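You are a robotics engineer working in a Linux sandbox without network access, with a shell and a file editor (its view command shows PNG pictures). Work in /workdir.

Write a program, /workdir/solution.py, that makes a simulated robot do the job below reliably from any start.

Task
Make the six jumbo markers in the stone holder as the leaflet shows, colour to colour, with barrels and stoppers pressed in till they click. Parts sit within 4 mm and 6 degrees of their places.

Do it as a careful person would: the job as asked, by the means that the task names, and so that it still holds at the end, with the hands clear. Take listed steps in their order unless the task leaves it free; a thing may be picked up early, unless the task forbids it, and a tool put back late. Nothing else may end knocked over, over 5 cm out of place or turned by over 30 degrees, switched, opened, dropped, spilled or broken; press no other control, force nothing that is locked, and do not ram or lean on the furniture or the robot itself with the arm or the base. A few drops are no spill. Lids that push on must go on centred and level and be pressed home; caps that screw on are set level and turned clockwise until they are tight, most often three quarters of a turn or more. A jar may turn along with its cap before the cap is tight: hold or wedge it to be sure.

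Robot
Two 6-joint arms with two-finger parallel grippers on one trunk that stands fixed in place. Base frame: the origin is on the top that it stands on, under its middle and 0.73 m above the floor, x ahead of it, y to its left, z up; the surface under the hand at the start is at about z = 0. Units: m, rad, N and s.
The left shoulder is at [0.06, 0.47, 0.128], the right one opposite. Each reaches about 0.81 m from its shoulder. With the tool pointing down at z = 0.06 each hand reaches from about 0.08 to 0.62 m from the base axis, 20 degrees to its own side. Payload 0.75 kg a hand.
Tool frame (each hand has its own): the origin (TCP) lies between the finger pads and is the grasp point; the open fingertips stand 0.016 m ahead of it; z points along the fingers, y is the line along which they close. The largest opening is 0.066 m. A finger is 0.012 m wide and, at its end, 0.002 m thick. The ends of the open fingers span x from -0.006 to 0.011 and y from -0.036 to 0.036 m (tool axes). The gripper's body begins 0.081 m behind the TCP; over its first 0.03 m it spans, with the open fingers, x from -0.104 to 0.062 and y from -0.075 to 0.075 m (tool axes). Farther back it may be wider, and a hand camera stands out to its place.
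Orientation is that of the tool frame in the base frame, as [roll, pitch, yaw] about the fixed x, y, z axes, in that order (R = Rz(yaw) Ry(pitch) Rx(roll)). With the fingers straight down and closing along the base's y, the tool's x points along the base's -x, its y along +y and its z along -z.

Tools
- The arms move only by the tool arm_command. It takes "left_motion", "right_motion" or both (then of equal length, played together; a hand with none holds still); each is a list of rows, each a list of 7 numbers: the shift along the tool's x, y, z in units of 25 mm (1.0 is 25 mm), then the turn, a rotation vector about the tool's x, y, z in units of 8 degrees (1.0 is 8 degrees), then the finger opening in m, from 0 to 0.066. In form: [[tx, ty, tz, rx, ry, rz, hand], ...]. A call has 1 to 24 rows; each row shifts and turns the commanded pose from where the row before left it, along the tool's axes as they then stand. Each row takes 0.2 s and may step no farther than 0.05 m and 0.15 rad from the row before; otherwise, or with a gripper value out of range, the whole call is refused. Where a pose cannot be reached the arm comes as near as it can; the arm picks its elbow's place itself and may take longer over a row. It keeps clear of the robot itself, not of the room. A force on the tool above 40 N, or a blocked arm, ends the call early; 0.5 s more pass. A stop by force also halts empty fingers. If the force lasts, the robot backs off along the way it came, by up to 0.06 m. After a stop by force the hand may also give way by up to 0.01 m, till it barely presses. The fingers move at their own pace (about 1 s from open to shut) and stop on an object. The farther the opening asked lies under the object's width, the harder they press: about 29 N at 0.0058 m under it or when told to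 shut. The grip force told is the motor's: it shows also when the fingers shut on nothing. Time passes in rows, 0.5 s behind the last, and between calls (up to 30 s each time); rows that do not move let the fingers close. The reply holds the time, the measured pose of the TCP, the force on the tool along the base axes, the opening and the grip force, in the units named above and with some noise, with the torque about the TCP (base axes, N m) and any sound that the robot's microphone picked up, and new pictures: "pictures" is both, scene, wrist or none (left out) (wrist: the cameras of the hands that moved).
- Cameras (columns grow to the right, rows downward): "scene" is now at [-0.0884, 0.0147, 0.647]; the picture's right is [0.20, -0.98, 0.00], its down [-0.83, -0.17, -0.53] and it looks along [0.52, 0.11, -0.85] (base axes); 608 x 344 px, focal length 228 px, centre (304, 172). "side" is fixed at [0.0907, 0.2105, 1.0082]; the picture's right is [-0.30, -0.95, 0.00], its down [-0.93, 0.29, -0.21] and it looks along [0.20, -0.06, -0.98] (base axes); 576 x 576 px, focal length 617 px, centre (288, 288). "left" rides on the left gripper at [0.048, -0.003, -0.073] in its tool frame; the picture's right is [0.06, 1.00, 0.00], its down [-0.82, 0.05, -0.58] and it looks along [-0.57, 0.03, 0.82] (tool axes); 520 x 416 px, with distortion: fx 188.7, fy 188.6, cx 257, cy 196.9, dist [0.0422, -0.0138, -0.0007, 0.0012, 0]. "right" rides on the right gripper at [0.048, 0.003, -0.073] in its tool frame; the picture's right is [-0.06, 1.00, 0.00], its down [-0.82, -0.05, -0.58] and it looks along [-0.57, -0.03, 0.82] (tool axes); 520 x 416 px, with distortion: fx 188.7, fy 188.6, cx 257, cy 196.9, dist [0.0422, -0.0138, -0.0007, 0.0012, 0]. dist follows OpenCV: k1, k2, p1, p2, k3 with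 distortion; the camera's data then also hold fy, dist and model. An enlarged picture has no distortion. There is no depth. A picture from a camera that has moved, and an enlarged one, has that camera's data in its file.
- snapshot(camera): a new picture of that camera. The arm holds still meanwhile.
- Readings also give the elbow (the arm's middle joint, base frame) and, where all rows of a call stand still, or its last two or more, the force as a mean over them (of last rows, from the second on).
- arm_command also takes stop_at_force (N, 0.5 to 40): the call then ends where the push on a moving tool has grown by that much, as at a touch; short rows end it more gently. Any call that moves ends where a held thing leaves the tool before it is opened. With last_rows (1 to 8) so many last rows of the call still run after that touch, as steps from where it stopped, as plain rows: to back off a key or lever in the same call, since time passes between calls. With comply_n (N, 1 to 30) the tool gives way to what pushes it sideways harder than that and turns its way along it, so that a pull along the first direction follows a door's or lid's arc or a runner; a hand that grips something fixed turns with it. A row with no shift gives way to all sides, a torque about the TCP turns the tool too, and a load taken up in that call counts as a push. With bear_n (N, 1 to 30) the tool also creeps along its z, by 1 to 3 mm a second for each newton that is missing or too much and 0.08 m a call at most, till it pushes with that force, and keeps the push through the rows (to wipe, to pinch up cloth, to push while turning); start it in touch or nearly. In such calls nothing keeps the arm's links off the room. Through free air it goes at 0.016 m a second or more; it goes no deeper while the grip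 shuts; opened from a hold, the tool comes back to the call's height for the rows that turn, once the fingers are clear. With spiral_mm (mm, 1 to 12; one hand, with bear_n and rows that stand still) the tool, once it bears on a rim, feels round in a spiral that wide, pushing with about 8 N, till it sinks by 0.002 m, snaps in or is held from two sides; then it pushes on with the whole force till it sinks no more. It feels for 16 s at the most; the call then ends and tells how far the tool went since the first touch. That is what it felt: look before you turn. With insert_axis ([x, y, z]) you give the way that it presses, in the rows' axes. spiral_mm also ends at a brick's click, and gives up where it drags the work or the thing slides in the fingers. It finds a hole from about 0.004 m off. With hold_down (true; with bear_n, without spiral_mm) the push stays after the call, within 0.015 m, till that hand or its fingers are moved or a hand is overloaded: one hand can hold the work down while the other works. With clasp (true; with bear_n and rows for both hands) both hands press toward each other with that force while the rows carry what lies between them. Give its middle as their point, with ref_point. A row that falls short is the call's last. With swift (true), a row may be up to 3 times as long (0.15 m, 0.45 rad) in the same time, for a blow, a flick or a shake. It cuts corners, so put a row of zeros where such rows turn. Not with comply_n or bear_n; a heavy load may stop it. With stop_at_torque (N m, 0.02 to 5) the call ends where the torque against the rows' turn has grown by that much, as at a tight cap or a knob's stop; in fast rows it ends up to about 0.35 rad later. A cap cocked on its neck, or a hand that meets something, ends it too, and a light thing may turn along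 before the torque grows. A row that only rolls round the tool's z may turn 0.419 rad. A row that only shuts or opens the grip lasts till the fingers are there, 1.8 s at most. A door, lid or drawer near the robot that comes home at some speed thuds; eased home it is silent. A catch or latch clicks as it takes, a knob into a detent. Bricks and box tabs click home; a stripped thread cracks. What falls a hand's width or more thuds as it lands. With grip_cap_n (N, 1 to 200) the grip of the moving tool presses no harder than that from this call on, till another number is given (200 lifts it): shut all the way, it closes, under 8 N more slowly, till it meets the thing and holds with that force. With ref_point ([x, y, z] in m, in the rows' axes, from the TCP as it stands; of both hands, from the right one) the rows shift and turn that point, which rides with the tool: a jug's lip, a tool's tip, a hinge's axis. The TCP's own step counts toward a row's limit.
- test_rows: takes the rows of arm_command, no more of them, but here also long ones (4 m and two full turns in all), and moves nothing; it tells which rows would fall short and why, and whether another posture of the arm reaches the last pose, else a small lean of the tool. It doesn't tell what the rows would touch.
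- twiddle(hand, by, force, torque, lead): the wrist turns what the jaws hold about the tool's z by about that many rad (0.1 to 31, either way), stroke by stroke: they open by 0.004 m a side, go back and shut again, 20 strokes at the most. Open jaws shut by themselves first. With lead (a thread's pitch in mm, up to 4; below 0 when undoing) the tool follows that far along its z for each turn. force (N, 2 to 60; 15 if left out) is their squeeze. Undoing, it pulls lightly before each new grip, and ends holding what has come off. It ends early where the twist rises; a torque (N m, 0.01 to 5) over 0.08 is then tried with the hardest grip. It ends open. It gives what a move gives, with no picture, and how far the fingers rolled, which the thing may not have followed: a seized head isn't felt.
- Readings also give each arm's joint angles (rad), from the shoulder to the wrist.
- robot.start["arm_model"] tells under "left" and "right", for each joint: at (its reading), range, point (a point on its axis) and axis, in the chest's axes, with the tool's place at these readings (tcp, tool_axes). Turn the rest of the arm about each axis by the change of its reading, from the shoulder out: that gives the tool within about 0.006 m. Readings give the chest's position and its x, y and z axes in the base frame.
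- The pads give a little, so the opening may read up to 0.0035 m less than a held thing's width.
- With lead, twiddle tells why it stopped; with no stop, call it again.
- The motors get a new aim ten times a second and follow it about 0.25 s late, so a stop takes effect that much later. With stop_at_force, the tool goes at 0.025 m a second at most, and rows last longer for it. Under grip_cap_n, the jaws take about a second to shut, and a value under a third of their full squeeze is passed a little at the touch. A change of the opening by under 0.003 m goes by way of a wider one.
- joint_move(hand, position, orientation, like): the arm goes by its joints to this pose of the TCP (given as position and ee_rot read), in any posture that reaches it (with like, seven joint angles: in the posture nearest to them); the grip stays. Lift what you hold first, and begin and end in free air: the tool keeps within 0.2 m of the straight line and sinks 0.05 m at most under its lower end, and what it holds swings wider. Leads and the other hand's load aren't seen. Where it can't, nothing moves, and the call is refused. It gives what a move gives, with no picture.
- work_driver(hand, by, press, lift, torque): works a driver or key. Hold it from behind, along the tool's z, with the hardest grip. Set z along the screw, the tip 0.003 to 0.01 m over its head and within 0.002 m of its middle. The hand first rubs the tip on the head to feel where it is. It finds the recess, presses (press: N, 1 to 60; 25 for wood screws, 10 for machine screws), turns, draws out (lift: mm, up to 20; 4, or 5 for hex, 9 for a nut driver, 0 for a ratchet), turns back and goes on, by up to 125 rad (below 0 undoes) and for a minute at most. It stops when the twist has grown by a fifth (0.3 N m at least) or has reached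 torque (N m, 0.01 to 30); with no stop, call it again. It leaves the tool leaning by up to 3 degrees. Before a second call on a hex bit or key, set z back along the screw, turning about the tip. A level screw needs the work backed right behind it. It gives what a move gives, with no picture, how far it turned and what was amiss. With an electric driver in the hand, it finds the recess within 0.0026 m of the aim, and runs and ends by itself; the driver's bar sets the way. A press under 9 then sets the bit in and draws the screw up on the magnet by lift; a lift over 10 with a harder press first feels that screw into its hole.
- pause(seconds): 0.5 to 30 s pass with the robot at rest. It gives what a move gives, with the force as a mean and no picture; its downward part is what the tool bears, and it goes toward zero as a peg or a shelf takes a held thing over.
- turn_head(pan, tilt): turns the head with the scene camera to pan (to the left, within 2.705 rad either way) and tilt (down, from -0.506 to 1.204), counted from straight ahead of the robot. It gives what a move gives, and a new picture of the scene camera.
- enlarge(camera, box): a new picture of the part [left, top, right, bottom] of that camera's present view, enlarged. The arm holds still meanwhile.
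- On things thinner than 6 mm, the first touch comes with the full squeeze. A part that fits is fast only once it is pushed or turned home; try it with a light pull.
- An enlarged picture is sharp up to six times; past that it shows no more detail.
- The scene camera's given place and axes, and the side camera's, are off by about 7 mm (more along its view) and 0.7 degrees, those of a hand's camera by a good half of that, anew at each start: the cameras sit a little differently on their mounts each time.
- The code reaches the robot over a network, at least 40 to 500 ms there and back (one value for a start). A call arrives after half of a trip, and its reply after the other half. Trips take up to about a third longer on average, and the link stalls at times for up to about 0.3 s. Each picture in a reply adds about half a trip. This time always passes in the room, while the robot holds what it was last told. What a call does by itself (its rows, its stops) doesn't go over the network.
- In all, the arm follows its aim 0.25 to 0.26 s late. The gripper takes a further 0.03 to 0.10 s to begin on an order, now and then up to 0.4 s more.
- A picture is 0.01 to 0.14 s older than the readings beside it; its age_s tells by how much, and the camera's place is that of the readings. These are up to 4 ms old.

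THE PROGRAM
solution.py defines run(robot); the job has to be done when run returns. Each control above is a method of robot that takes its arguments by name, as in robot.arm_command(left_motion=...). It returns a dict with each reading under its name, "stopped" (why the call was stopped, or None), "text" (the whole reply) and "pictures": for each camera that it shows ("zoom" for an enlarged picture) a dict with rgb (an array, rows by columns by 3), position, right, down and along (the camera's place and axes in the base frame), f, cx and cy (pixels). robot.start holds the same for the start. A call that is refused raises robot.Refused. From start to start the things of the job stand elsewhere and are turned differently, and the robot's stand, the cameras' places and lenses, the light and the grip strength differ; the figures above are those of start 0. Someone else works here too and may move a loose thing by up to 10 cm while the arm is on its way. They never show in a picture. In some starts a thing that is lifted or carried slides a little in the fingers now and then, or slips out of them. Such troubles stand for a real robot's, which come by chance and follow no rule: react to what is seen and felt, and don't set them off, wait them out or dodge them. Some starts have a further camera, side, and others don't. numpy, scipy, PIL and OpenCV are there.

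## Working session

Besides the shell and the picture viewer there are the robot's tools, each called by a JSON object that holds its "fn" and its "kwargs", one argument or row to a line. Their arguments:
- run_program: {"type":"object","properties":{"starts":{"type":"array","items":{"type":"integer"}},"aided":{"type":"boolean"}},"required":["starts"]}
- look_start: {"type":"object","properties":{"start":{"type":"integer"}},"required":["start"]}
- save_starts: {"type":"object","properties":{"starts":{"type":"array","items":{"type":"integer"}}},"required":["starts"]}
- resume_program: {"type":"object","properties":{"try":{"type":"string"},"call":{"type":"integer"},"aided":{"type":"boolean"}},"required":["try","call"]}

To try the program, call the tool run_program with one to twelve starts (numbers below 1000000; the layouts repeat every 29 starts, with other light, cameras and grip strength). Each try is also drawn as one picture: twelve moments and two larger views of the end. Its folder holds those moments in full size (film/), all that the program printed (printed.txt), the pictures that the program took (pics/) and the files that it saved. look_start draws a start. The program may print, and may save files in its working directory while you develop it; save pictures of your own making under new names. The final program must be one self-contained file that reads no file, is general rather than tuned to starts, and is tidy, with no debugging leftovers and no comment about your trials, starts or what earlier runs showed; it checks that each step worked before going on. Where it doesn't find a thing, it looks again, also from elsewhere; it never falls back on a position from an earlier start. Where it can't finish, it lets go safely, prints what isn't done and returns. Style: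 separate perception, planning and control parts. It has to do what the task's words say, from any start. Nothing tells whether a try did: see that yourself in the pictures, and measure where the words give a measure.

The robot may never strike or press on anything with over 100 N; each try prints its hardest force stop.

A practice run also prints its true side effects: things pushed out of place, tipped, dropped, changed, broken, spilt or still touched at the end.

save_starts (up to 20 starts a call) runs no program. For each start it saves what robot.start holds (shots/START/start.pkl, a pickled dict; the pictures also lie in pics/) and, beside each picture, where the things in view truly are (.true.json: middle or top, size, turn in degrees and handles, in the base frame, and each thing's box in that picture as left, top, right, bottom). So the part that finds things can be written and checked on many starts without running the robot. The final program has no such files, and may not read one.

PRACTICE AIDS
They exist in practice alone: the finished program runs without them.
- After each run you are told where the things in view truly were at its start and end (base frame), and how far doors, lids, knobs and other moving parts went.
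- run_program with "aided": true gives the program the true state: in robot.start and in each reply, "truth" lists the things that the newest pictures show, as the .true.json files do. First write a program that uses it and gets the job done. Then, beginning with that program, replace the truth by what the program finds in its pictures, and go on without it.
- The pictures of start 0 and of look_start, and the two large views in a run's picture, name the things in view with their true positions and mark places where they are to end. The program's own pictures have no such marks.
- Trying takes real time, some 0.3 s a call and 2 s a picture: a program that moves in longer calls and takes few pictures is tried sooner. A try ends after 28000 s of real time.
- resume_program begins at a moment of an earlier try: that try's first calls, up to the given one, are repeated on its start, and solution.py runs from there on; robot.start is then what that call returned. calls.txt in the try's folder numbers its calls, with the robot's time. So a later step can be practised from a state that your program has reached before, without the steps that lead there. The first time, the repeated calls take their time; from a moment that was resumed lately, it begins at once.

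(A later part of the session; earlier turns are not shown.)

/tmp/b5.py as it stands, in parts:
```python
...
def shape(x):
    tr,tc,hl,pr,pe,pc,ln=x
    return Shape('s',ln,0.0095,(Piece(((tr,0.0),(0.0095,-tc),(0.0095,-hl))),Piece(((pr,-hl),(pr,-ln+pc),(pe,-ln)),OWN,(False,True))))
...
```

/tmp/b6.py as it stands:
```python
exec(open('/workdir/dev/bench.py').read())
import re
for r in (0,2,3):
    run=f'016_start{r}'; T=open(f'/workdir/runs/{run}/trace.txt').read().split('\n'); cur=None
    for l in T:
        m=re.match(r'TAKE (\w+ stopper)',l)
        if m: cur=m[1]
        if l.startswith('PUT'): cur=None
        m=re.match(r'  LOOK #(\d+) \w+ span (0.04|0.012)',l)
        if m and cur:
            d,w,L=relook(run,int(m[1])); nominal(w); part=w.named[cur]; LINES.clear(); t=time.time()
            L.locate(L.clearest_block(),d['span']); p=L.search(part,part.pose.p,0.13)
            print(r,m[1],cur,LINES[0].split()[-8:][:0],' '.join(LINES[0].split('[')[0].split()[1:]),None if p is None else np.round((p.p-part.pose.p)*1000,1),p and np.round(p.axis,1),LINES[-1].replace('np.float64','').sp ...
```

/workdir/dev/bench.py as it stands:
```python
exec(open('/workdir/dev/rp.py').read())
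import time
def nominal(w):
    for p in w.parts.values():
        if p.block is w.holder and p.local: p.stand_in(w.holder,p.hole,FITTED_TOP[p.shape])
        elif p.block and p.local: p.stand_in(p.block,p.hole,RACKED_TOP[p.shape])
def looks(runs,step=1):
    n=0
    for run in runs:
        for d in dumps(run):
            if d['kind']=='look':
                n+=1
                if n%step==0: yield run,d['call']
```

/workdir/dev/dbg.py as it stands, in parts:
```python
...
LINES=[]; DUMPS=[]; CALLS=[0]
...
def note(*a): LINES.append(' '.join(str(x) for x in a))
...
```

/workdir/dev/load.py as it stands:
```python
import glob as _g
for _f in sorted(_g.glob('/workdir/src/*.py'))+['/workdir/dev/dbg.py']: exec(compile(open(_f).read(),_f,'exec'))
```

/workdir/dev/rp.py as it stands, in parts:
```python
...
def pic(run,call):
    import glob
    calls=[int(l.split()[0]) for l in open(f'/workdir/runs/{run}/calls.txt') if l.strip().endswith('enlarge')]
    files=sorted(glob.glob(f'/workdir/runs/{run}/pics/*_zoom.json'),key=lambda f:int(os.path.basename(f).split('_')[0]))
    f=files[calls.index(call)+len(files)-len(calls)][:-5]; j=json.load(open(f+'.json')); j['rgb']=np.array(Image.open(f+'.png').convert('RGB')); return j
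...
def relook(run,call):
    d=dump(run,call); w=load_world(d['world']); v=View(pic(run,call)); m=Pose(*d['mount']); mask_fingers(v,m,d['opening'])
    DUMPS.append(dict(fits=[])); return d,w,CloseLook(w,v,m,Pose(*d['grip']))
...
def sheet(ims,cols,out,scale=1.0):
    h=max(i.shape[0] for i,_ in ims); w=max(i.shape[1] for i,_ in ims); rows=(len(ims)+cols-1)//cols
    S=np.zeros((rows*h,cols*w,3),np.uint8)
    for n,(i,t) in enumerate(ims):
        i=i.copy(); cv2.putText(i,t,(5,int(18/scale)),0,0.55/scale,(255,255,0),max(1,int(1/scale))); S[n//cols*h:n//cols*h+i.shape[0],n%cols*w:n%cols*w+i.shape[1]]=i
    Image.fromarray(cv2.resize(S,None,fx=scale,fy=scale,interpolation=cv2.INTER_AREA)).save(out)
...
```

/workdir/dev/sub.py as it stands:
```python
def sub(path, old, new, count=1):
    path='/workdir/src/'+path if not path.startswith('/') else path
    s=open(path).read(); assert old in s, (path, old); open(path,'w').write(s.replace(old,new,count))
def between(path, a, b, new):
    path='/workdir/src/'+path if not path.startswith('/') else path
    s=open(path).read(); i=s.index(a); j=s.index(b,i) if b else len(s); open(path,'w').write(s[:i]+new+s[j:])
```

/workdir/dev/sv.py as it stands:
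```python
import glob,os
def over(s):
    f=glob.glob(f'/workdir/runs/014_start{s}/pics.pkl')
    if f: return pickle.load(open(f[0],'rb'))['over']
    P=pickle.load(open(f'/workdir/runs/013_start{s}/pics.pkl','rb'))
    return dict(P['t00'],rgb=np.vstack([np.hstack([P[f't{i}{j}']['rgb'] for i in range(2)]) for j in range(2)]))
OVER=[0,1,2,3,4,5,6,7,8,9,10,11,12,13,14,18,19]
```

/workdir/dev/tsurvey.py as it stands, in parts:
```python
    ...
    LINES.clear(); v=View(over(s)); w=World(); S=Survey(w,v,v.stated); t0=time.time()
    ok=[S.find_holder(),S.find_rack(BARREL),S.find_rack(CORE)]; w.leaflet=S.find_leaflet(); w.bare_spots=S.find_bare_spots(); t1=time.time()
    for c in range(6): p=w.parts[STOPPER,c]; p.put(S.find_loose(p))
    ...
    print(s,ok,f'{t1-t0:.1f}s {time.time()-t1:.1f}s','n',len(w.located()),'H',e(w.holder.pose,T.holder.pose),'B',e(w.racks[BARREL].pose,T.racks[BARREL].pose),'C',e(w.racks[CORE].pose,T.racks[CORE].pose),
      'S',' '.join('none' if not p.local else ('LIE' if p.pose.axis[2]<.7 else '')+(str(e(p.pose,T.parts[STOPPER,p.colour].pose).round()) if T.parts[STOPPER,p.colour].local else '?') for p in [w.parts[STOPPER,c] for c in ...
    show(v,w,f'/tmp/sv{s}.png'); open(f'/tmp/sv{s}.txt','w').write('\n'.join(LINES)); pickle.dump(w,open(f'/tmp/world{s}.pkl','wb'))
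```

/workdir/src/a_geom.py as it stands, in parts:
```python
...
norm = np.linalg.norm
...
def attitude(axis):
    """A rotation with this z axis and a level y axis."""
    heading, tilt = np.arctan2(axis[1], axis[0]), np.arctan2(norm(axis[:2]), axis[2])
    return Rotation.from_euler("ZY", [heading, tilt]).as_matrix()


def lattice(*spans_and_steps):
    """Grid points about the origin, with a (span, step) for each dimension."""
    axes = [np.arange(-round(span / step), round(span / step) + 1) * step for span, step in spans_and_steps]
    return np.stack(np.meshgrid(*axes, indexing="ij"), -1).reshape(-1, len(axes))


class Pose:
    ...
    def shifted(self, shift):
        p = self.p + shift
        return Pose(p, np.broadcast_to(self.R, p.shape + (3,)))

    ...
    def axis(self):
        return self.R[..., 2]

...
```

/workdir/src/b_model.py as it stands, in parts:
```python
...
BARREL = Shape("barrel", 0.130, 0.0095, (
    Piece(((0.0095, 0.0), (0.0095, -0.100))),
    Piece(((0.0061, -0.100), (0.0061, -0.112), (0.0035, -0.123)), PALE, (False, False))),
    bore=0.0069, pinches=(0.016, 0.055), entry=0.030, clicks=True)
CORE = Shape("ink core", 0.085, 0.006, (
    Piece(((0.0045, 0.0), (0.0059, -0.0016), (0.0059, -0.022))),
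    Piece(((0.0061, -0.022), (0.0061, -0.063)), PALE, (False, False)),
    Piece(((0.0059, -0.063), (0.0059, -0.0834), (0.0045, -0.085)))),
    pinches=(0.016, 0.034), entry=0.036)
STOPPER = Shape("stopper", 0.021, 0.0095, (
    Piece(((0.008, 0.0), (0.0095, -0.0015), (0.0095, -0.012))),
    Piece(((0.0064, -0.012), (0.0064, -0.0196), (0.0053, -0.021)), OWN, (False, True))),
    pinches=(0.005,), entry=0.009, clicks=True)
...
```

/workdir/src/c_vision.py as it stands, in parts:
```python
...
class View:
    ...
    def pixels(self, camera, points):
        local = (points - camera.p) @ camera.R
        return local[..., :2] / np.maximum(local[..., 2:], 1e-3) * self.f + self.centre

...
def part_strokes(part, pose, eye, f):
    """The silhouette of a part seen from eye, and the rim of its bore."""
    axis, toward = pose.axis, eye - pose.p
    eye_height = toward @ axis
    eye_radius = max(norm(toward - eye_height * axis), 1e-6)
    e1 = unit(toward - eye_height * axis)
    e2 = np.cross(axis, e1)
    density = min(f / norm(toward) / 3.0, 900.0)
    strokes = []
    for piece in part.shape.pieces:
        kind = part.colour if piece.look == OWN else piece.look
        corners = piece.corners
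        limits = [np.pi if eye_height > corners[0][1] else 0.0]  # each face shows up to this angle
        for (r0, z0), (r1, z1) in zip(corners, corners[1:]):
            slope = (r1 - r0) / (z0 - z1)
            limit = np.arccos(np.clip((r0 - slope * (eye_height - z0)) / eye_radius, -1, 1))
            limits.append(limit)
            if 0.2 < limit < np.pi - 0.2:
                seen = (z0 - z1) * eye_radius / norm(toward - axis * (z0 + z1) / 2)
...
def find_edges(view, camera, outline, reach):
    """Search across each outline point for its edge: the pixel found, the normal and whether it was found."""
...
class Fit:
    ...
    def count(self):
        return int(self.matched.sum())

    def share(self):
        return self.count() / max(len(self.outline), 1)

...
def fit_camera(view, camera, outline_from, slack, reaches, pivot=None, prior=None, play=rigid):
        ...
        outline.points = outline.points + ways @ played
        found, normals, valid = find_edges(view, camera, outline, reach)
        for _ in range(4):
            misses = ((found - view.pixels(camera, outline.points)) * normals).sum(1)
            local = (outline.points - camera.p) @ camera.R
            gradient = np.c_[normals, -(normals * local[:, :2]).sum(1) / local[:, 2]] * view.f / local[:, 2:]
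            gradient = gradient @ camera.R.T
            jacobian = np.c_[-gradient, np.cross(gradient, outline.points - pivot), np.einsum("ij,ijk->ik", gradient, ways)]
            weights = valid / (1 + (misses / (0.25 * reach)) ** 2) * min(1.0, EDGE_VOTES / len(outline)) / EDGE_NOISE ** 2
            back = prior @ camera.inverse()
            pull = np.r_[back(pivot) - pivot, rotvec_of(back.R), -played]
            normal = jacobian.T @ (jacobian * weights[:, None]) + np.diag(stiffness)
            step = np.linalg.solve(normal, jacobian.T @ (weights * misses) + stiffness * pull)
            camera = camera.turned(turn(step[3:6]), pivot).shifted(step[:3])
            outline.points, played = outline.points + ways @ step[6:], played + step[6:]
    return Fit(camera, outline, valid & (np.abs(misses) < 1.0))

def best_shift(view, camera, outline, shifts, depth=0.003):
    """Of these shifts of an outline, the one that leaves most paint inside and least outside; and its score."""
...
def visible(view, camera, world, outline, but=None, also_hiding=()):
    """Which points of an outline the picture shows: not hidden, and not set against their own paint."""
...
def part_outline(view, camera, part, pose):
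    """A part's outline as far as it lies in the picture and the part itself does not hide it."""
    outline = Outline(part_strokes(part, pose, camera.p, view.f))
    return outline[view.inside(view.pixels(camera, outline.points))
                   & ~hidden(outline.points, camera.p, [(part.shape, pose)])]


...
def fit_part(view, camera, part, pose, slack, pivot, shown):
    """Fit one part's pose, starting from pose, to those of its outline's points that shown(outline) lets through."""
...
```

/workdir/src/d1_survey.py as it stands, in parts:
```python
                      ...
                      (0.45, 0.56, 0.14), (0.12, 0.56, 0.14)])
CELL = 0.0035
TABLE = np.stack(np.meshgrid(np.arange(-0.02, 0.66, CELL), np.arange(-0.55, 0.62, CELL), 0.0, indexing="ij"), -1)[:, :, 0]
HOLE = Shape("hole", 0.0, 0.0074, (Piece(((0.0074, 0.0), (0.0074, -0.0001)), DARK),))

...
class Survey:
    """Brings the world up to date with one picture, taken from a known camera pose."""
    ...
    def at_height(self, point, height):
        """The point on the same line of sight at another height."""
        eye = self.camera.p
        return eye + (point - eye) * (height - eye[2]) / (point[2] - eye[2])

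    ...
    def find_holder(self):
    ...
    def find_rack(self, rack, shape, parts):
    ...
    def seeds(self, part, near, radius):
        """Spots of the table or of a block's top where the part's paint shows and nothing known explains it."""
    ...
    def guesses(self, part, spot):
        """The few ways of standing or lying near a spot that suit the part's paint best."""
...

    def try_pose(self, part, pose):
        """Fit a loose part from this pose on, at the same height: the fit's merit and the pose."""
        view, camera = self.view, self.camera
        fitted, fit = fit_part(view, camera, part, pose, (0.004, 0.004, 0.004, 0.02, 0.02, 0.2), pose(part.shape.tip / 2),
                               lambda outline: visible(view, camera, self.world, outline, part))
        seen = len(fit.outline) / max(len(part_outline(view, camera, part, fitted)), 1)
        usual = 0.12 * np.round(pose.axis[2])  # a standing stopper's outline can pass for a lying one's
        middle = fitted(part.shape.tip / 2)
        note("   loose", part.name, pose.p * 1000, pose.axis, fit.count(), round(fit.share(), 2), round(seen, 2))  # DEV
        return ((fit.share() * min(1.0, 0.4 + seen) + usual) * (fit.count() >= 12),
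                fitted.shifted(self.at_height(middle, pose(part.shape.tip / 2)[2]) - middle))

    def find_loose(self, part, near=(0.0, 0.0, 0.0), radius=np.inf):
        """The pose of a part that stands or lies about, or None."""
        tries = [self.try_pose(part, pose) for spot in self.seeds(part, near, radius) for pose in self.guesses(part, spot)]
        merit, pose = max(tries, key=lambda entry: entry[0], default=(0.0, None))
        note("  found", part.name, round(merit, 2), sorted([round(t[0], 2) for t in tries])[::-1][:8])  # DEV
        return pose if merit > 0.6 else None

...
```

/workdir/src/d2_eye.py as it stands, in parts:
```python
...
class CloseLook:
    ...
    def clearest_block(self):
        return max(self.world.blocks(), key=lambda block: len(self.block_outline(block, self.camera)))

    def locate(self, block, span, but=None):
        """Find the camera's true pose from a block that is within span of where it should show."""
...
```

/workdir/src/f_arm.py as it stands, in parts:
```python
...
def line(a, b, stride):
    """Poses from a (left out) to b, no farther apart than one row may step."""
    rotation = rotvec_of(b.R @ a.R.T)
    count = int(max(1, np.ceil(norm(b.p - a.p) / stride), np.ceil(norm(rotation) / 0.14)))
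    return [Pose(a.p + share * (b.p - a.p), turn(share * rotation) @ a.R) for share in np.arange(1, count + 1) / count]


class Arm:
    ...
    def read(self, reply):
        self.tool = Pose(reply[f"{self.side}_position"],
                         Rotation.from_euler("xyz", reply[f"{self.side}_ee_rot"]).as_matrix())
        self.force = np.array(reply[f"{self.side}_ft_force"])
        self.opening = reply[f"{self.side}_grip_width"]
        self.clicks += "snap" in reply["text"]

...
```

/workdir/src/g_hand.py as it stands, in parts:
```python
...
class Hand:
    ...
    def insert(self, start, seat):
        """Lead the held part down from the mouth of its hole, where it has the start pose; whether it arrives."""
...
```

View /tmp/see.png

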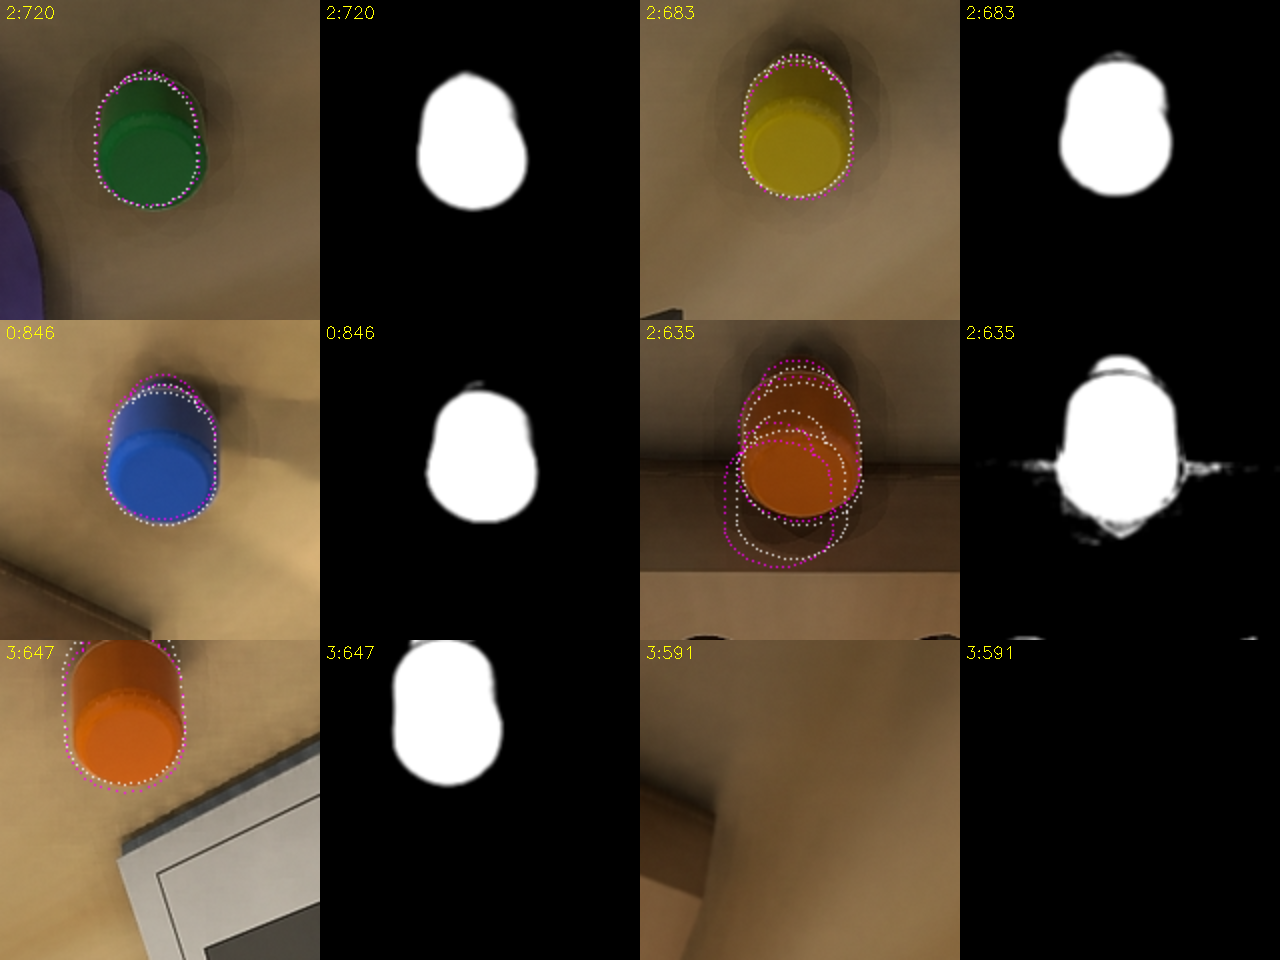

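```bash
cd /workdir; export OMP_NUM_THREADS=1 OPENBLAS_NUM_THREADS=1; cat > /tmp/e3.py <<'E'
import sys; sys.path.insert(0,'/workdir/dev')
from sub import *
between('d1_survey.py','    def try_pose(','    def find_loose(','''    def try_pose(self, part, pose):
        """Fit a loose part from this pose on: the fit's merit and the pose."""
        view, camera = self.view, self.camera
        height = pose(part.shape.tip / 2)[2]
        shifts = lattice((0.0028, 0.0007), (0.0028, 0.0007), (0.012, 0.003)) @ attitude(pose.p - camera.p).T
        pose = pose.shifted(best_shift(view, camera, part_outline(view, camera, part, pose), shifts, 0.0008)[0])
        fitted, fit = fit_part(view, camera, part, pose, (0.005, 0.005, 0.005, 0.01, 0.01, 0.2), pose(part.shape.tip / 2),
                               lambda outline: visible(view, camera, self.world, outline, part))
        seen = len(fit.outline) / max(len(part_outline(view, camera, part, fitted)), 1)
        usual = 0.12 * np.round(pose.axis[2])  # a standing stopper's outline can pass for a lying one's
        middle = fitted(part.shape.tip / 2)
        note("   loose", part.name, pose.p * 1000, pose.axis, fit.count(), round(fit.share(), 2), round(seen, 2), (middle[2] - height) * 1000)  # DEV
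        if norm(middle - camera.p) > SIZE_TELLS:
            fitted = fitted.shifted(self.at_height(middle, height) - middle)
        return (fit.share() * min(1.0, 0.4 + seen) + usual) * (fit.count() >= 12), fitted

''')
sub('d1_survey.py','CELL = 0.0035\n','CELL = 0.0035\nSIZE_TELLS = 0.2  # up to this distance, a part\'s size in the picture tells how far off it is\n')
E
python3 /tmp/e3.py; python3 /tmp/b6.py | cut -c1-130
```

```text
0 641 red stopper [] core rack 59 1.0 [ 0.6 -1.8 -1.5] [-0.  0.  1.]  0.95 [(0.95), (0.62), (0.59), (0.45), (0.37)] 0.8
0 651 red stopper [] core rack 51 0.84 [ 0.7 -1.9 -2.9] [-0.  0.  1.]  0.92 [(0.92), (0.61), (0.61), (0.6), (0.5)] 0.8
0 654 red stopper [] core rack 16 1.0 [ 0.5 -0.6 -3.4] [-0.  0.  1.]  0.92 [(0.92), (0.62), (0.56), (0.56), (0.51)] 0.8
0 684 red stopper [] holder 0 0.0 [  8.2 -12.4 -14.6] [ 0.5 -0.8 -0. ]  0.66 [(0.66), (0.65), (0.56), (0.37), (0.26)] 0.7
0 687 red stopper [] holder 0 0.0 None None  0.6 [(0.6), (0.57), (0.56), (0.23), (0.0)] 0.7
0 722 orange stopper [] holder 37 1.0 [ 0.4  1.1 -3.5] [0. 0. 1.]  1.02 [(1.02), (0.63), (0.52), (0.52), (0.2)] 0.8
0 725 orange stopper [] holder 12 1.0 [ 1.2 -2.2 -4. ] [0. 0. 1.]  1.01 [(1.01), (0.57), (0.5), (0.48), (0.15)] 0.8
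0 762 yellow stopper [] holder 90 0.98 [0.2 0.7 1.5] [-0.  0.  1.]  0.98 [(0.98), (0.61), (0.58), (0.52), (0.26)] 1.1
0 765 yellow stopper [] holder 61 0.98 [-1.1  0.9  2. ] [-0.  0.  1.]  1.03 [(1.03), (0.57), (0.53), (0.5), (0.18)] 0.9
0 800 green stopper [] holder 99 0.97 [ 1.   5.9 -6.4] [0.7 0.7 0. ]  0.66 [(0.66), (0.62), (0.59), (0.55), (0.29)] 0.8
0 803 green stopper [] holder 77 0.99 [ 5.6  4.8 -6.2] [0.7 0.7 0. ]  0.69 [(0.69), (0.62), (0.6), (0.2), (0.0)] 0.7
0 843 blue stopper [] core rack 77 0.8 [  4.2 -11.1 -11.5] [ 0.4 -0.9 -0. ]  0.8 [(0.8), (0.76), (0.55), (0.5), (0.38)] 0.7
0 846 blue stopper [] core rack 8 1.0 [-0.4  1.   1.8] [-0.  0.  1.]  1.06 [(1.06), (0.62), (0.62), (0.53), (0.12)] 0.7
0 922 purple stopper [] core rack 48 1.0 [  4.1   0.5 -10.7] [-0.  0.  1.]  0.78 [(0.78), (0.55), (0.47), (0.47), (0.34)] 0.9
0 932 purple stopper [] core rack 57 1.0 [ 3.6 -3.2 -4.1] [-0. -0.  1.]  0.95 [(0.95), (0.67), (0.62), (0.53), (0.16)] 0.7
0 942 purple stopper [] core rack 48 1.0 [ 3.7 -4.2 -5.9] [-0.  0.  1.]  0.81 [(0.81), (0.58), (0.55), (0.55), (0.53)] 0.6
2 583 red stopper [] core rack 25 0.96 [ 5.6 -6.3 -0. ] [-0.  0.  1.]  1.02 [(1.02), (0.79), (0.69), (0.59), (0.52)] 0.6
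2 586 red stopper [] holder 0 0.0 [ 1.6 -3.9 -8.9] [ 0.7 -0.7 -0. ]  0.6 [(0.6), (0.58), (0.58), (0.29), (0.08)] 0.6
2 632 orange stopper [] core rack 83 0.76 [-1.4 -1.2 -1.3] [-0.  0.  1.]  1.07 [(1.07), (0.63), (0.63), (0.63), (0.33), (0.31), (0
2 635 orange stopper [] core rack 74 0.83 [ 0.1 -0.3 -0.7] [-0.  0.  1.]  1.06 [(1.06), (0.7), (0.69), (0.65), (0.6), (0.58), (0.4
2 680 yellow stopper [] holder 0 0.0 [-1.7 -3.1  0.4] [-0.  0.  1.]  1.01 [(1.01), (0.65), (0.58), (0.46), (0.36)] 0.5
2 683 yellow stopper [] holder 0 0.0 [-2.7  1.4  2.2] [-0.  0.  1.]  0.84 [(0.84), (0.57), (0.53), (0.44), (0.14)] 0.6
2 720 green stopper [] holder 0 0.0 [ 4.5 -4.8 -3.4] [ 0.9 -0.5 -0. ]  0.61 [(0.61), (0.6), (0.58), (0.55), (0.0)] 0.7
2 730 green stopper [] holder 0 0.0 [ 12.6  -3.9 -12.5] [ 1. -0.  0.]  0.62 [(0.62), (0.57), (0.56), (0.39), (0.0)] 0.6
2 733 green stopper [] holder 0 0.0 None None  0.56 [(0.56), (0.56), (0.52), (0.46), (0.15)] 0.6
2 788 blue stopper [] holder 0 0.0 [-2.7  9.  -2. ] [ 0. -0.  1.]  1.03 [(1.03), (0.6), (0.52), (0.5), (0.23)] 0.6
2 791 blue stopper [] holder 0 0.0 [ 2.   3.4 -4.7] [-0. -0.  1.]  0.65 [(0.65), (0.61), (0.58), (0.5), (0.33)] 0.8
2 835 purple stopper [] holder 0 0.0 [-6.1  8.5 -0.2] [-1.  -0.1 -0. ]  0.91 [(0.91), (0.9), (0.9), (0.48), (0.34), (0.27), (0.17)
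2 838 purple stopper [] holder 0 0.0 [ 0.3 -0.3  0.8] [-1.  -0.1 -0. ]  0.88 [(0.88), (0.88), (0.48), (0.21), (0.17), (0.0), (0.0)
3 569 red stopper [] core rack 23 0.62 [-1.2  2.8 -4. ] [-0.  0.  1.]  0.81 [(0.81), (0.63), (0.53), (0.42), (0.32)] 0.9
3 572 red stopper [] core rack 10 0.67 None None  0.52 [(0.52), (0.51), (0.48), (0.09), (0.0)] 0.7
3 591 red stopper [] core rack 16 0.59 None None  0.0 [] 0.1
3 602 red stopper [] holder 34 1.0 [-3.7  4.6 -5. ] [-0.2  1.  -0. ]  0.91 [(0.91), (0.91), (0.55), (0.53), (0.46), (0.41), (0.39 
3 605 red stopper [] holder 18 1.0 [-0.8  0.3 -3.4] [-0.2  1.  -0. ]  0.89 [(0.89), (0.89), (0.89), (0.54), (0.2)] 0.9
3 647 orange stopper [] holder 0 0.0 [-8.6 -0.4 -4.7] [ 0. -0.  1.]  1.05 [(1.05), (0.67), (0.64), (0.61), (0.58)] 0.6
3 650 orange stopper [] holder 0 0.0 [ 5.2 -3.8 -6.1] [ 0. -0.  1.]  1.06 [(1.06), (0.68), (0.65), (0.64), (0.25)] 0.7
3 691 yellow stopper [] core rack 23 0.72 [ 3.2 -4.5  0. ] [-0. -0.  1.]  1.04 [(1.04), (0.77), (0.75), (0.68), (0.5)] 0.9
3 694 yellow stopper [] holder 0 0.0 [-3.6  5.3  5.4] [-0.  0.  1.]  1.0 [(1.0), (0.57), (0.52), (0.47), (0.08)] 0.8
3 729 green stopper [] core rack 92 0.87 [-0.6 -8.2 -8.1] [-0. -0.  1.]  1.03 [(1.03), (0.62), (0.42), (0.41), (0.1)] 1.0
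3 732 green stopper [] core rack 72 0.84 [-0.5 -4.  -5.9] [-0.  0.  1.]  1.05 [(1.05), (0.53), (0.49), (0.43), (0.18)] 0.9
3 780 blue stopper [] holder 42 0.89 [ 6.3 -3.6 -5.4] [-0.2 -1.   0. ]  0.61 [(0.61), (0.58), (0.57), (0.44), (0.18)] 0.7
3 783 blue stopper [] core rack 0 0.0 None None  0.58 [(0.58), (0.54), (0.53), (0.49), (0.46)] 0.8
3 824 purple stopper [] holder 0 0.0 [-1.2  3.4  0. ] [-0. -0.  1.]  1.05 [(1.05), (0.72), (0.66), (0.56), (0.46)] 0.5
3 834 purple stopper [] holder 0 0.0 [-1.3  2.9 -0. ] [-0. -0.  1.]  1.03 [(1.03), (0.7), (0.5), (0.41), (0.38)] 0.6
```

```bash
cd /workdir; export OMP_NUM_THREADS=1 OPENBLAS_NUM_THREADS=1; cat > /tmp/b7.py <<'E'
exec(open('/workdir/dev/bench.py').read())
ims=[]
for r,c,n in ((2,720,'green'),(2,733,'green'),(0,687,'red'),(0,803,'green'),(3,572,'red'),(3,783,'blue')):
    run=f'016_start{r}'; d,w,L=relook(run,c); part=w.named[n+' stopper']; S=Survey(w,L.view,L.camera); v=L.view
    spot=next(S.seeds(part,part.pose.p,.13)); g=S.guesses(part,spot)[0]
    o=part_outline(v,L.camera,part,g); f,nn,ok=find_edges(v,L.camera,o,7); px=v.pixels(L.camera,o.points)
    K=6; im=np.clip(cv2.resize(pic(run,c)['rgb'],None,fx=K,fy=K,interpolation=cv2.INTER_CUBIC)*1.6,0,255).astype(np.uint8)
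    for a,b,k in zip(px,f,ok):
        A,B=[tuple(((z+.5)*K).astype(int)) for z in (a,b)]
        cv2.circle(im,A,2,(255,0,255),-1)
        if k: cv2.line(im,A,B,(255,255,255),1); cv2.circle(im,B,2,(255,255,255),-1)
    u=(px.mean(0)*K).astype(int); ims.append((im[max(0,u[1]-290):u[1]+290,u[0]-250:u[0]+250],f'{r}:{c}'))
sheet(ims,3,'/tmp/see.png',1.0)
E
python3 /tmp/b7.py
```

```text
(no output)
```

View /tmp/see.png

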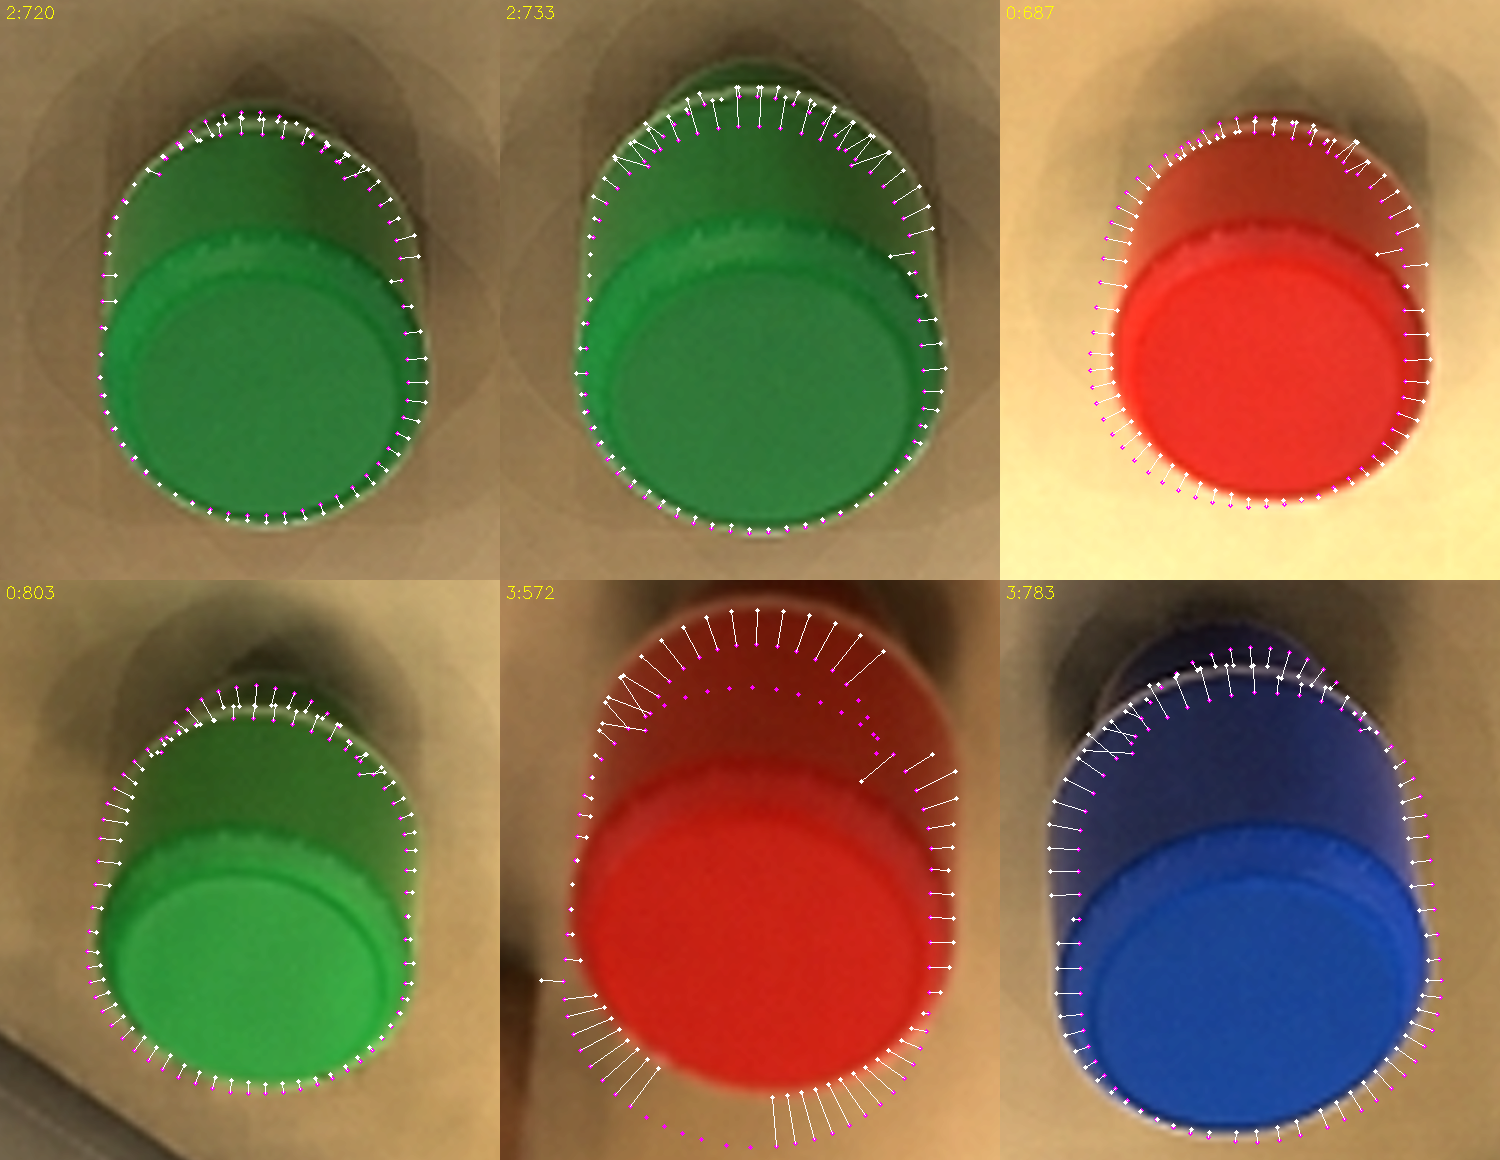

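```bash
cd /workdir; export OMP_NUM_THREADS=1 OPENBLAS_NUM_THREADS=1; cat > /tmp/e3.py <<'E'
import sys; sys.path.insert(0,'/workdir/dev')
from sub import *
sub('c_vision.py','''    for piece in part.shape.pieces:
        kind''','''    in_shade = part.shape is STOPPER and axis[2] > 0.9  # a standing stopper's head shades its plug
    for piece in part.shape.pieces[:1 if in_shade else None]:
        kind''')
sub('d1_survey.py','(0.0028, 0.0007), (0.0028, 0.0007), (0.012, 0.003))','(0.0028, 0.0007), (0.0028, 0.0007), (0.0, 1.0))')
sub('d1_survey.py','usual = 0.12','usual = 0.05')
sub('c_vision.py','(misses / (0.25 * reach))','(misses / (0.3 * reach))')
E
python3 /tmp/e3.py; python3 /tmp/b6.py | sed 's/stopper ..//' | cut -c1-100
```

```text
0 641 red  core rack 59 1.0 [ 0.6 -2.  -2.5] [-0.  0.  1.]  0.84 [(0.84), (0.6), (0.44), (0.41), (0.
0 651 red  core rack 51 0.84 [  0.7  -2.5 -18.3] [ 0. -0. -1.]  0.78 [(0.78), (0.63), (0.63), (0.6),
0 654 red  core rack 16 1.0 [ 0.3 -1.  -4.5] [-0.  0.  1.]  0.79 [(0.79), (0.59), (0.54), (0.5), (0.
0 684 red  holder 0 0.0 [ 1.5 -2.4 -1.4] [-0. -0.  1.]  1.05 [(1.05), (0.68), (0.58), (0.55), (0.45)
0 687 red  holder 0 0.0 [ 0.  -0.4 -0.6] [-0. -0.  1.]  1.03 [(1.03), (0.6), (0.56), (0.52), (0.25)]
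0 722 orange  holder 37 1.0 [-0.4  2.7 -0.4] [0. 0. 1.]  1.03 [(1.03), (0.63), (0.58), (0.5), (0.31)
0 725 orange  holder 12 1.0 [ 0.3 -0.5 -1. ] [0. 0. 1.]  1.03 [(1.03), (0.64), (0.54), (0.47), (0.3)
0 762 yellow  holder 90 0.98 [-1.1  1.3  3.4] [-0.  0.  1.]  1.0 [(1.0), (0.61), (0.6), (0.55), (0.3
0 765 yellow  holder 61 0.98 [-2.   1.3  3.2] [-0.  0.  1.]  0.97 [(0.97), (0.6), (0.56), (0.53), (0
0 800 green  holder 100 0.98 [-2.7  1.9  2.1] [ 0. -0.  1.]  0.99 [(0.99), (0.68), (0.63), (0.5), (0
0 803 green  holder 78 1.0 [2.7 1.4 3.3] [0. 0. 1.]  0.97 [(0.97), (0.71), (0.64), (0.57), (0.17)] 1
0 843 blue  core rack 77 0.8 [-0.5 -1.5  0. ] [-0. -0.  1.]  1.02 [(1.02), (0.82), (0.64), (0.56), (
0 846 blue  core rack 8 1.0 [-1.1  2.2  3.4] [-0.  0.  1.]  1.03 [(1.03), (0.64), (0.6), (0.43), (0.
0 922 purple  core rack 48 1.0 [ 1.9  6.4 -1.6] [-0.  0.  1.]  1.01 [(1.01), (0.62), (0.49), (0.47),
0 932 purple  core rack 57 1.0 [2.7 0.2 0.4] [0. 0. 1.]  1.01 [(1.01), (0.63), (0.62), (0.53), (0.28
0 942 purple  core rack 48 1.0 [2.4 0.4 0.1] [-0.  0.  1.]  0.98 [(0.98), (0.65), (0.6), (0.54), (0.
2 583 red  core rack 26 1.0 [ 5.6 -6.3 -0. ] [-0.  0.  1.]  1.02 [(1.02), (0.62), (0.61), (0.48), (0
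2 586 red  holder 0 0.0 [-8.8  5.7  5.3] [-0.  0.  1.]  1.05 [(1.05), (0.59), (0.52), (0.47), (0.18)
2 632 orange  core rack 85 0.77 [-1.5 -0.1  0. ] [-0.  0.  1.]  1.05 [(1.05), (0.67), (0.6), (0.54),
2 635 orange  core rack 75 0.83 [ 0.1  0.3 -0. ] [ 0. -0.  1.]  1.05 [(1.05), (0.7), (0.67), (0.63),
2 680 yellow  holder 0 0.0 [-2.9 -1.6  3.3] [-0. -0.  1.]  1.03 [(1.03), (0.61), (0.54), (0.5), (0.4
2 683 yellow  holder 0 0.0 [-2.7  1.5  2.4] [-0. -0.  1.]  1.03 [(1.03), (0.54), (0.51), (0.51), (0.
2 720 green  holder 0 0.0 [-1.4 -1.2  3.1] [-0.  0.  1.]  0.94 [(0.94), (0.58), (0.55), (0.52), (0.1
2 730 green  holder 0 0.0 [-1.6 -0.9  3.4] [-0. -0.  1.]  1.0 [(1.0), (0.6), (0.5), (0.47), (0.33)] 
2 733 green  holder 0 0.0 [-2.8  1.4  4.9] [-0. -0.  1.]  0.99 [(0.99), (0.49), (0.49), (0.46), (0.3
2 788 blue  holder 0 0.0 [-3.7  7.2  0.8] [ 0. -0.  1.]  1.05 [(1.05), (0.68), (0.66), (0.55), (0.26
2 791 blue  holder 0 0.0 [ 0.3  0.2 -0.3] [ 0. -0.  1.]  1.03 [(1.03), (0.65), (0.53), (0.47), (0.47
2 835 purple  holder 0 0.0 [-6.1  8.6 -0.2] [-1.  -0.1 -0. ]  0.9 [(0.9), (0.9), (0.9), (0.4), (0.37
2 838 purple  holder 0 0.0 [ 0.3 -0.3  0.8] [-1.  -0.1 -0. ]  0.88 [(0.88), (0.88), (0.43), (0.27), 
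3 569 red  core rack 23 0.61 [-2.3  9.4  5.1] [-0.  0.  1.]  0.96 [(0.96), (0.68), (0.57), (0.35), (
3 572 red  core rack 10 0.67 [-0.7  2.9  4.5] [-0.  0.  1.]  1.03 [(1.03), (0.6), (0.57), (0.55), (0
3 591 red  core rack 16 0.59 None None  0.0 [] 0.2
3 602 red  holder 34 1.0 [-3.7  4.6 -5. ] [-0.2  1.  -0. ]  0.91 [(0.91), (0.91), (0.72), (0.53), (0
3 605 red  holder 18 1.0 [-0.8  0.3 -3.4] [-0.2  1.  -0. ]  0.89 [(0.89), (0.89), (0.89), (0.4), (0.
3 647 orange  holder 0 0.0 [-9.3  0.  -3.8] [-0. -0.  1.]  1.0 [(1.0), (0.71), (0.66), (0.59), (0.57
3 650 orange  holder 0 0.0 [ 6.6 -4.7 -7.5] [-0. -0.  1.]  1.0 [(1.0), (0.65), (0.65), (0.64), (0.39
3 691 yellow  core rack 25 0.78 [ 3.  -4.5  0. ] [-0. -0.  1.]  1.05 [(1.05), (0.76), (0.63), (0.62)
3 694 yellow  holder 0 0.0 [-5.1  6.9  9.2] [0. 0. 1.]  1.02 [(1.02), (0.54), (0.51), (0.49), (0.13)
3 729 green  core rack 92 0.87 [ 0.1 -1.2  2.8] [-0.  0.  1.]  0.9 [(0.9), (0.51), (0.42), (0.37), (
3 732 green  core rack 73 0.85 [0.1 1.6 2.2] [-0.  0.  1.]  1.0 [(1.0), (0.55), (0.45), (0.44), (0.2
3 780 blue  holder 41 0.87 [7.6 3.1 1.4] [-0. -0.  1.]  1.05 [(1.05), (0.58), (0.55), (0.55), (-0.0)
3 783 blue  core rack 0 0.0 [-1.2 -3.2  3.3] [-0. -0.  1.]  1.05 [(1.05), (0.57), (0.52), (0.49), (0
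3 824 purple  holder 0 0.0 [-1.4  3.4 -0. ] [-0. -0.  1.]  1.02 [(1.02), (0.75), (0.65), (0.6), (0.4
3 834 purple  holder 0 0.0 [-1.4  2.9 -0. ] [-0. -0.  1.]  0.94 [(0.94), (0.7), (0.6), (0.46), (0.45
```

```bash
cd /workdir; export OMP_NUM_THREADS=1 OPENBLAS_NUM_THREADS=1; cat > /tmp/b7.py <<'E'
exec(open('/workdir/dev/bench.py').read())
ims=[]
for r,c,n in ((0,641,'red'),(0,651,'red'),(0,654,'red')):
    run=f'016_start{r}'; d,w,L=relook(run,c); part=w.named[n+' stopper']; L.locate(L.clearest_block(),d['span']); S=Survey(w,L.view,L.camera); v=L.view
    spot=next(S.seeds(part,part.pose.p,.13)); g=S.guesses(part,spot)[0]; LINES.clear(); m,g=S.try_pose(part,g); print(LINES)
    o=part_outline(v,L.camera,part,g); f,nn,ok=find_edges(v,L.camera,o,3); px=v.pixels(L.camera,o.points)
    K=6; im=np.clip(cv2.resize(pic(run,c)['rgb'],None,fx=K,fy=K,interpolation=cv2.INTER_CUBIC)*1.0,0,255).astype(np.uint8)
    for a,b,k in zip(px,f,ok):
        A,B=[tuple(((z+.5)*K).astype(int)) for z in (a,b)]
        cv2.circle(im,A,2,(255,0,255),-1)
        if k: cv2.line(im,A,B,(255,255,255),1); cv2.circle(im,B,2,(255,255,255),-1)
    u=(px.mean(0)*K).astype(int); ims.append((im[max(0,u[1]-250):u[1]+250,u[0]-220:u[0]+220],f'{r}:{c}'))
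sheet(ims,3,'/tmp/see.png',0.8)
E
python3 /tmp/b7.py
```

```text
['   loose red stopper [282.8  -50.94  21.  ] [0. 0. 1.] 33 0.79 1.0 -2.468713773116794']
['   loose red stopper [282.81 -50.91  21.  ] [0. 0. 1.] 22 0.58 0.95 -4.252912845190598']
['   loose red stopper [283.69 -50.62  21.  ] [0. 0. 1.] 40 0.74 1.04 -4.485948419109147']
```

View /tmp/see.png

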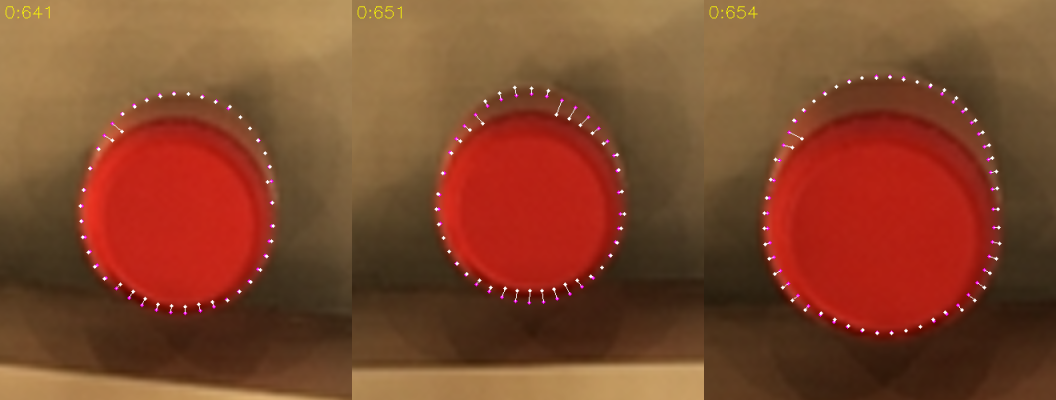

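```bash
cd /workdir; export OMP_NUM_THREADS=1 OPENBLAS_NUM_THREADS=1; python3 - <<'E'
import sys; sys.path.insert(0,'/workdir/dev')
from sub import *
sub('d1_survey.py','''usual = 0.05 * np.round(pose.axis[2])  # a standing stopper's outline can pass for a lying one's''','''usual = np.interp(pose.axis[2], (-1, 0, 1), (-0.2, 0.0, 0.05))  # most stoppers stand on their plugs''')
sub('/workdir/dev/tsurvey.py',"ok=[S.find_holder(),S.find_rack(BARREL),S.find_rack(CORE)]","ok=[S.find_holder()]+[S.find_rack(r,sh,[w.parts[sh,c] for c in range(6)]) for sh,r in w.racks.items()]")
sub('/workdir/dev/tsurvey.py',"flush=True)","[l.split()[3] for l in LINES if l.startswith('  found')],flush=True)")
E
(python3 dev/tsurvey.py 0 1 2 3 4 5 6 7 8 > /tmp/o1 &  python3 dev/tsurvey.py 9 10 11 12 13 14 18 19 > /tmp/o2; wait); cat /tmp/o1 /tmp/o2 | sed "s/True/T/g; s/np.T_/T/g; s/'//g" | tr -s ' '
```

```text
0 [T, T, T] 5.5s 8.4s n 24 H [ 3.53 -5.73] B [ 4.12 -1.2 ] C [ 6.81 -10.17] S [ 5. -9.] [ 3. -8.] [ 3. -8.] [ 6. -7.] ? ? [0.96, 1.05, 1.01, 0.97, 0.97, 1.05]
1 [T, T, T] 5.1s 8.9s n 24 H [ 4.07 -1.96] B [2.96 0.77] C [ 6.33 -3.99] S [ 5. -4.] [ 3. -2.] [ 6. -2.] [ 7. -4.] ? ? [1.05, 1.05, 0.84, 0.88, 1.05, 0.97]
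2 [T, T, T] 5.2s 8.9s n 24 H [0.16 6.61] B [ 2.63 12.33] C [-0.12 1.09] S [3. 4.] [1. 3.] [2. 5.] LIE[13. -5.] ? LIE? [0.97, 0.88, 1.01, 0.94, 0.97, 0.91]
3 [T, T, T] 5.4s 8.0s n 24 H [ 7.57 -2.22] B [9.48 0.28] C [ 5.5 -4.61] S [ 9. -5.] [10. -7.] [ 9. -4.] [ 7. -3.] LIE? ? [1.01, 0.97, 1.05, 1.05, 0.93, 0.97]
4 [T, T, T] 4.5s 9.3s n 24 H [ -7.97 -14.34] B [ -4.59 -11.13] C [ -3.09 -23.52] S LIE[-310. 346.] [ -5. -19.] [ -2. -24.] [ -5. -18.] ? ? [0.68, 1.05, 0.72, 0.97, 1.05, 1.05]
5 [T, T, T] 4.8s 6.0s n 24 H [-16.25 -8.96] B [-18.39 -12.41] C [-17.36 -6.54] S [-20. -8.] [-19. -8.] LIE[-10. -10.] [-17. -6.] ? ? [0.97, 1.05, 0.95, 0.97, 0.96, 1.05]
6 [T, T, T] 5.7s 5.4s n 24 H [-10.13 -9.26] B [-15.72 -18.19] C [-9.83 -1.47] S [-6. -3.] [-12. -2.] [-7. -7.] [-6. 0.] LIE? ? [1.05, 0.79, 1.05, 1.0, 0.86, 0.92]
7 [T, T, T] 5.1s 7.1s n 24 H [ 8.89 -0.65] B [13.94 1.1 ] C [ 9.74 -3.77] S [ 9. -2.] [ 7. -3.] [ 8. -5.] [ 8. -3.] ? ? [1.05, 1.05, 0.84, 1.05, 0.97, 0.99]
8 [T, T, T] 5.0s 8.1s n 24 H [-2.02 -2.63] B [2.25 0.59] C [-4.45 -5.9 ] S [-5. -9.] [-3. -2.] [-7. -5.] [-4. -3.] ? ? [0.92, 1.05, 0.96, 1.05, 0.97, 0.95]
9 [T, T, T] 5.8s 9.2s n 24 H [18.83 -5.31] B [12.97 -1.24] C [ 22.74 -11.6 ] S [18. -8.] [ 24. -15.] [23. -8.] [23. -5.] ? ? [1.05, 0.97, 0.76, 1.01, 1.01, 0.73]
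10 [T, T, T] 5.1s 7.2s n 24 H [10.63 -0.85] B [8.47 1.73] C [15.5 0.09] S LIE[20. 10.] [11. 0.] [11. 0.] LIE[29. -2.] ? ? [0.9, 1.05, 1.05, 0.9, 1.0, 0.93]
11 [T, T, T] 4.6s 6.9s n 23 H [-5.89 -5.67] B [-9.24 -2.58] C [-1.53 -7.41] S [ 1. -9.] [-7. -5.] [-2. -6.] none ? ? [1.0, 1.05, 1.05, 0.0, 0.88, 1.0]
12 [T, T, T] 5.3s 5.4s n 24 H [-8.72 1.27] B [-12.22 -4.4 ] C [34.99 5.88] S [-12. 3.] [-38. 11.] [-8. 8.] [-8. 7.] ? ? [0.97, 0.8, 1.05, 1.05, 1.05, 0.86]
13 [T, T, T] 4.8s 7.3s n 24 H [-2.34 -7.77] B [ -2.55 -10.55] C [-3.25 -6.02] S [-3. -8.] [-3. -5.] [-3. -7.] [-3. -8.] ? ? [1.01, 0.99, 1.01, 0.97, 1.0, 1.05]
14 [T, T, T] 4.4s 4.4s n 24 H [-2.07 0.7 ] B [0.35 3.42] C [ 0.47 -1.51] S LIE[12. -4.] LIE[2. 7.] [1. 0.] [-1. -0.] LIE? LIE? [0.93, 0.88, 1.05, 1.05, 0.88, 1.0]
18 [T, T, T] 5.0s 7.5s n 24 H [4.99 8.27] B [ 7.04 17.09] C [5.45 2.13] S [8. 2.] [1. 3.] [1. 4.] [3. 5.] ? LIE? [0.97, 1.05, 1.05, 1.05, 1.05, 0.86]
19 [T, T, T] 4.9s 6.6s n 24 H [13.15 1.03] B [18.08 3.94] C [9.28 0.77] S LIE[19. -3.] [13. 2.] [12. 1.] [9. 3.] ? ? [0.97, 1.01, 1.05, 1.05, 1.05, 0.99]
```

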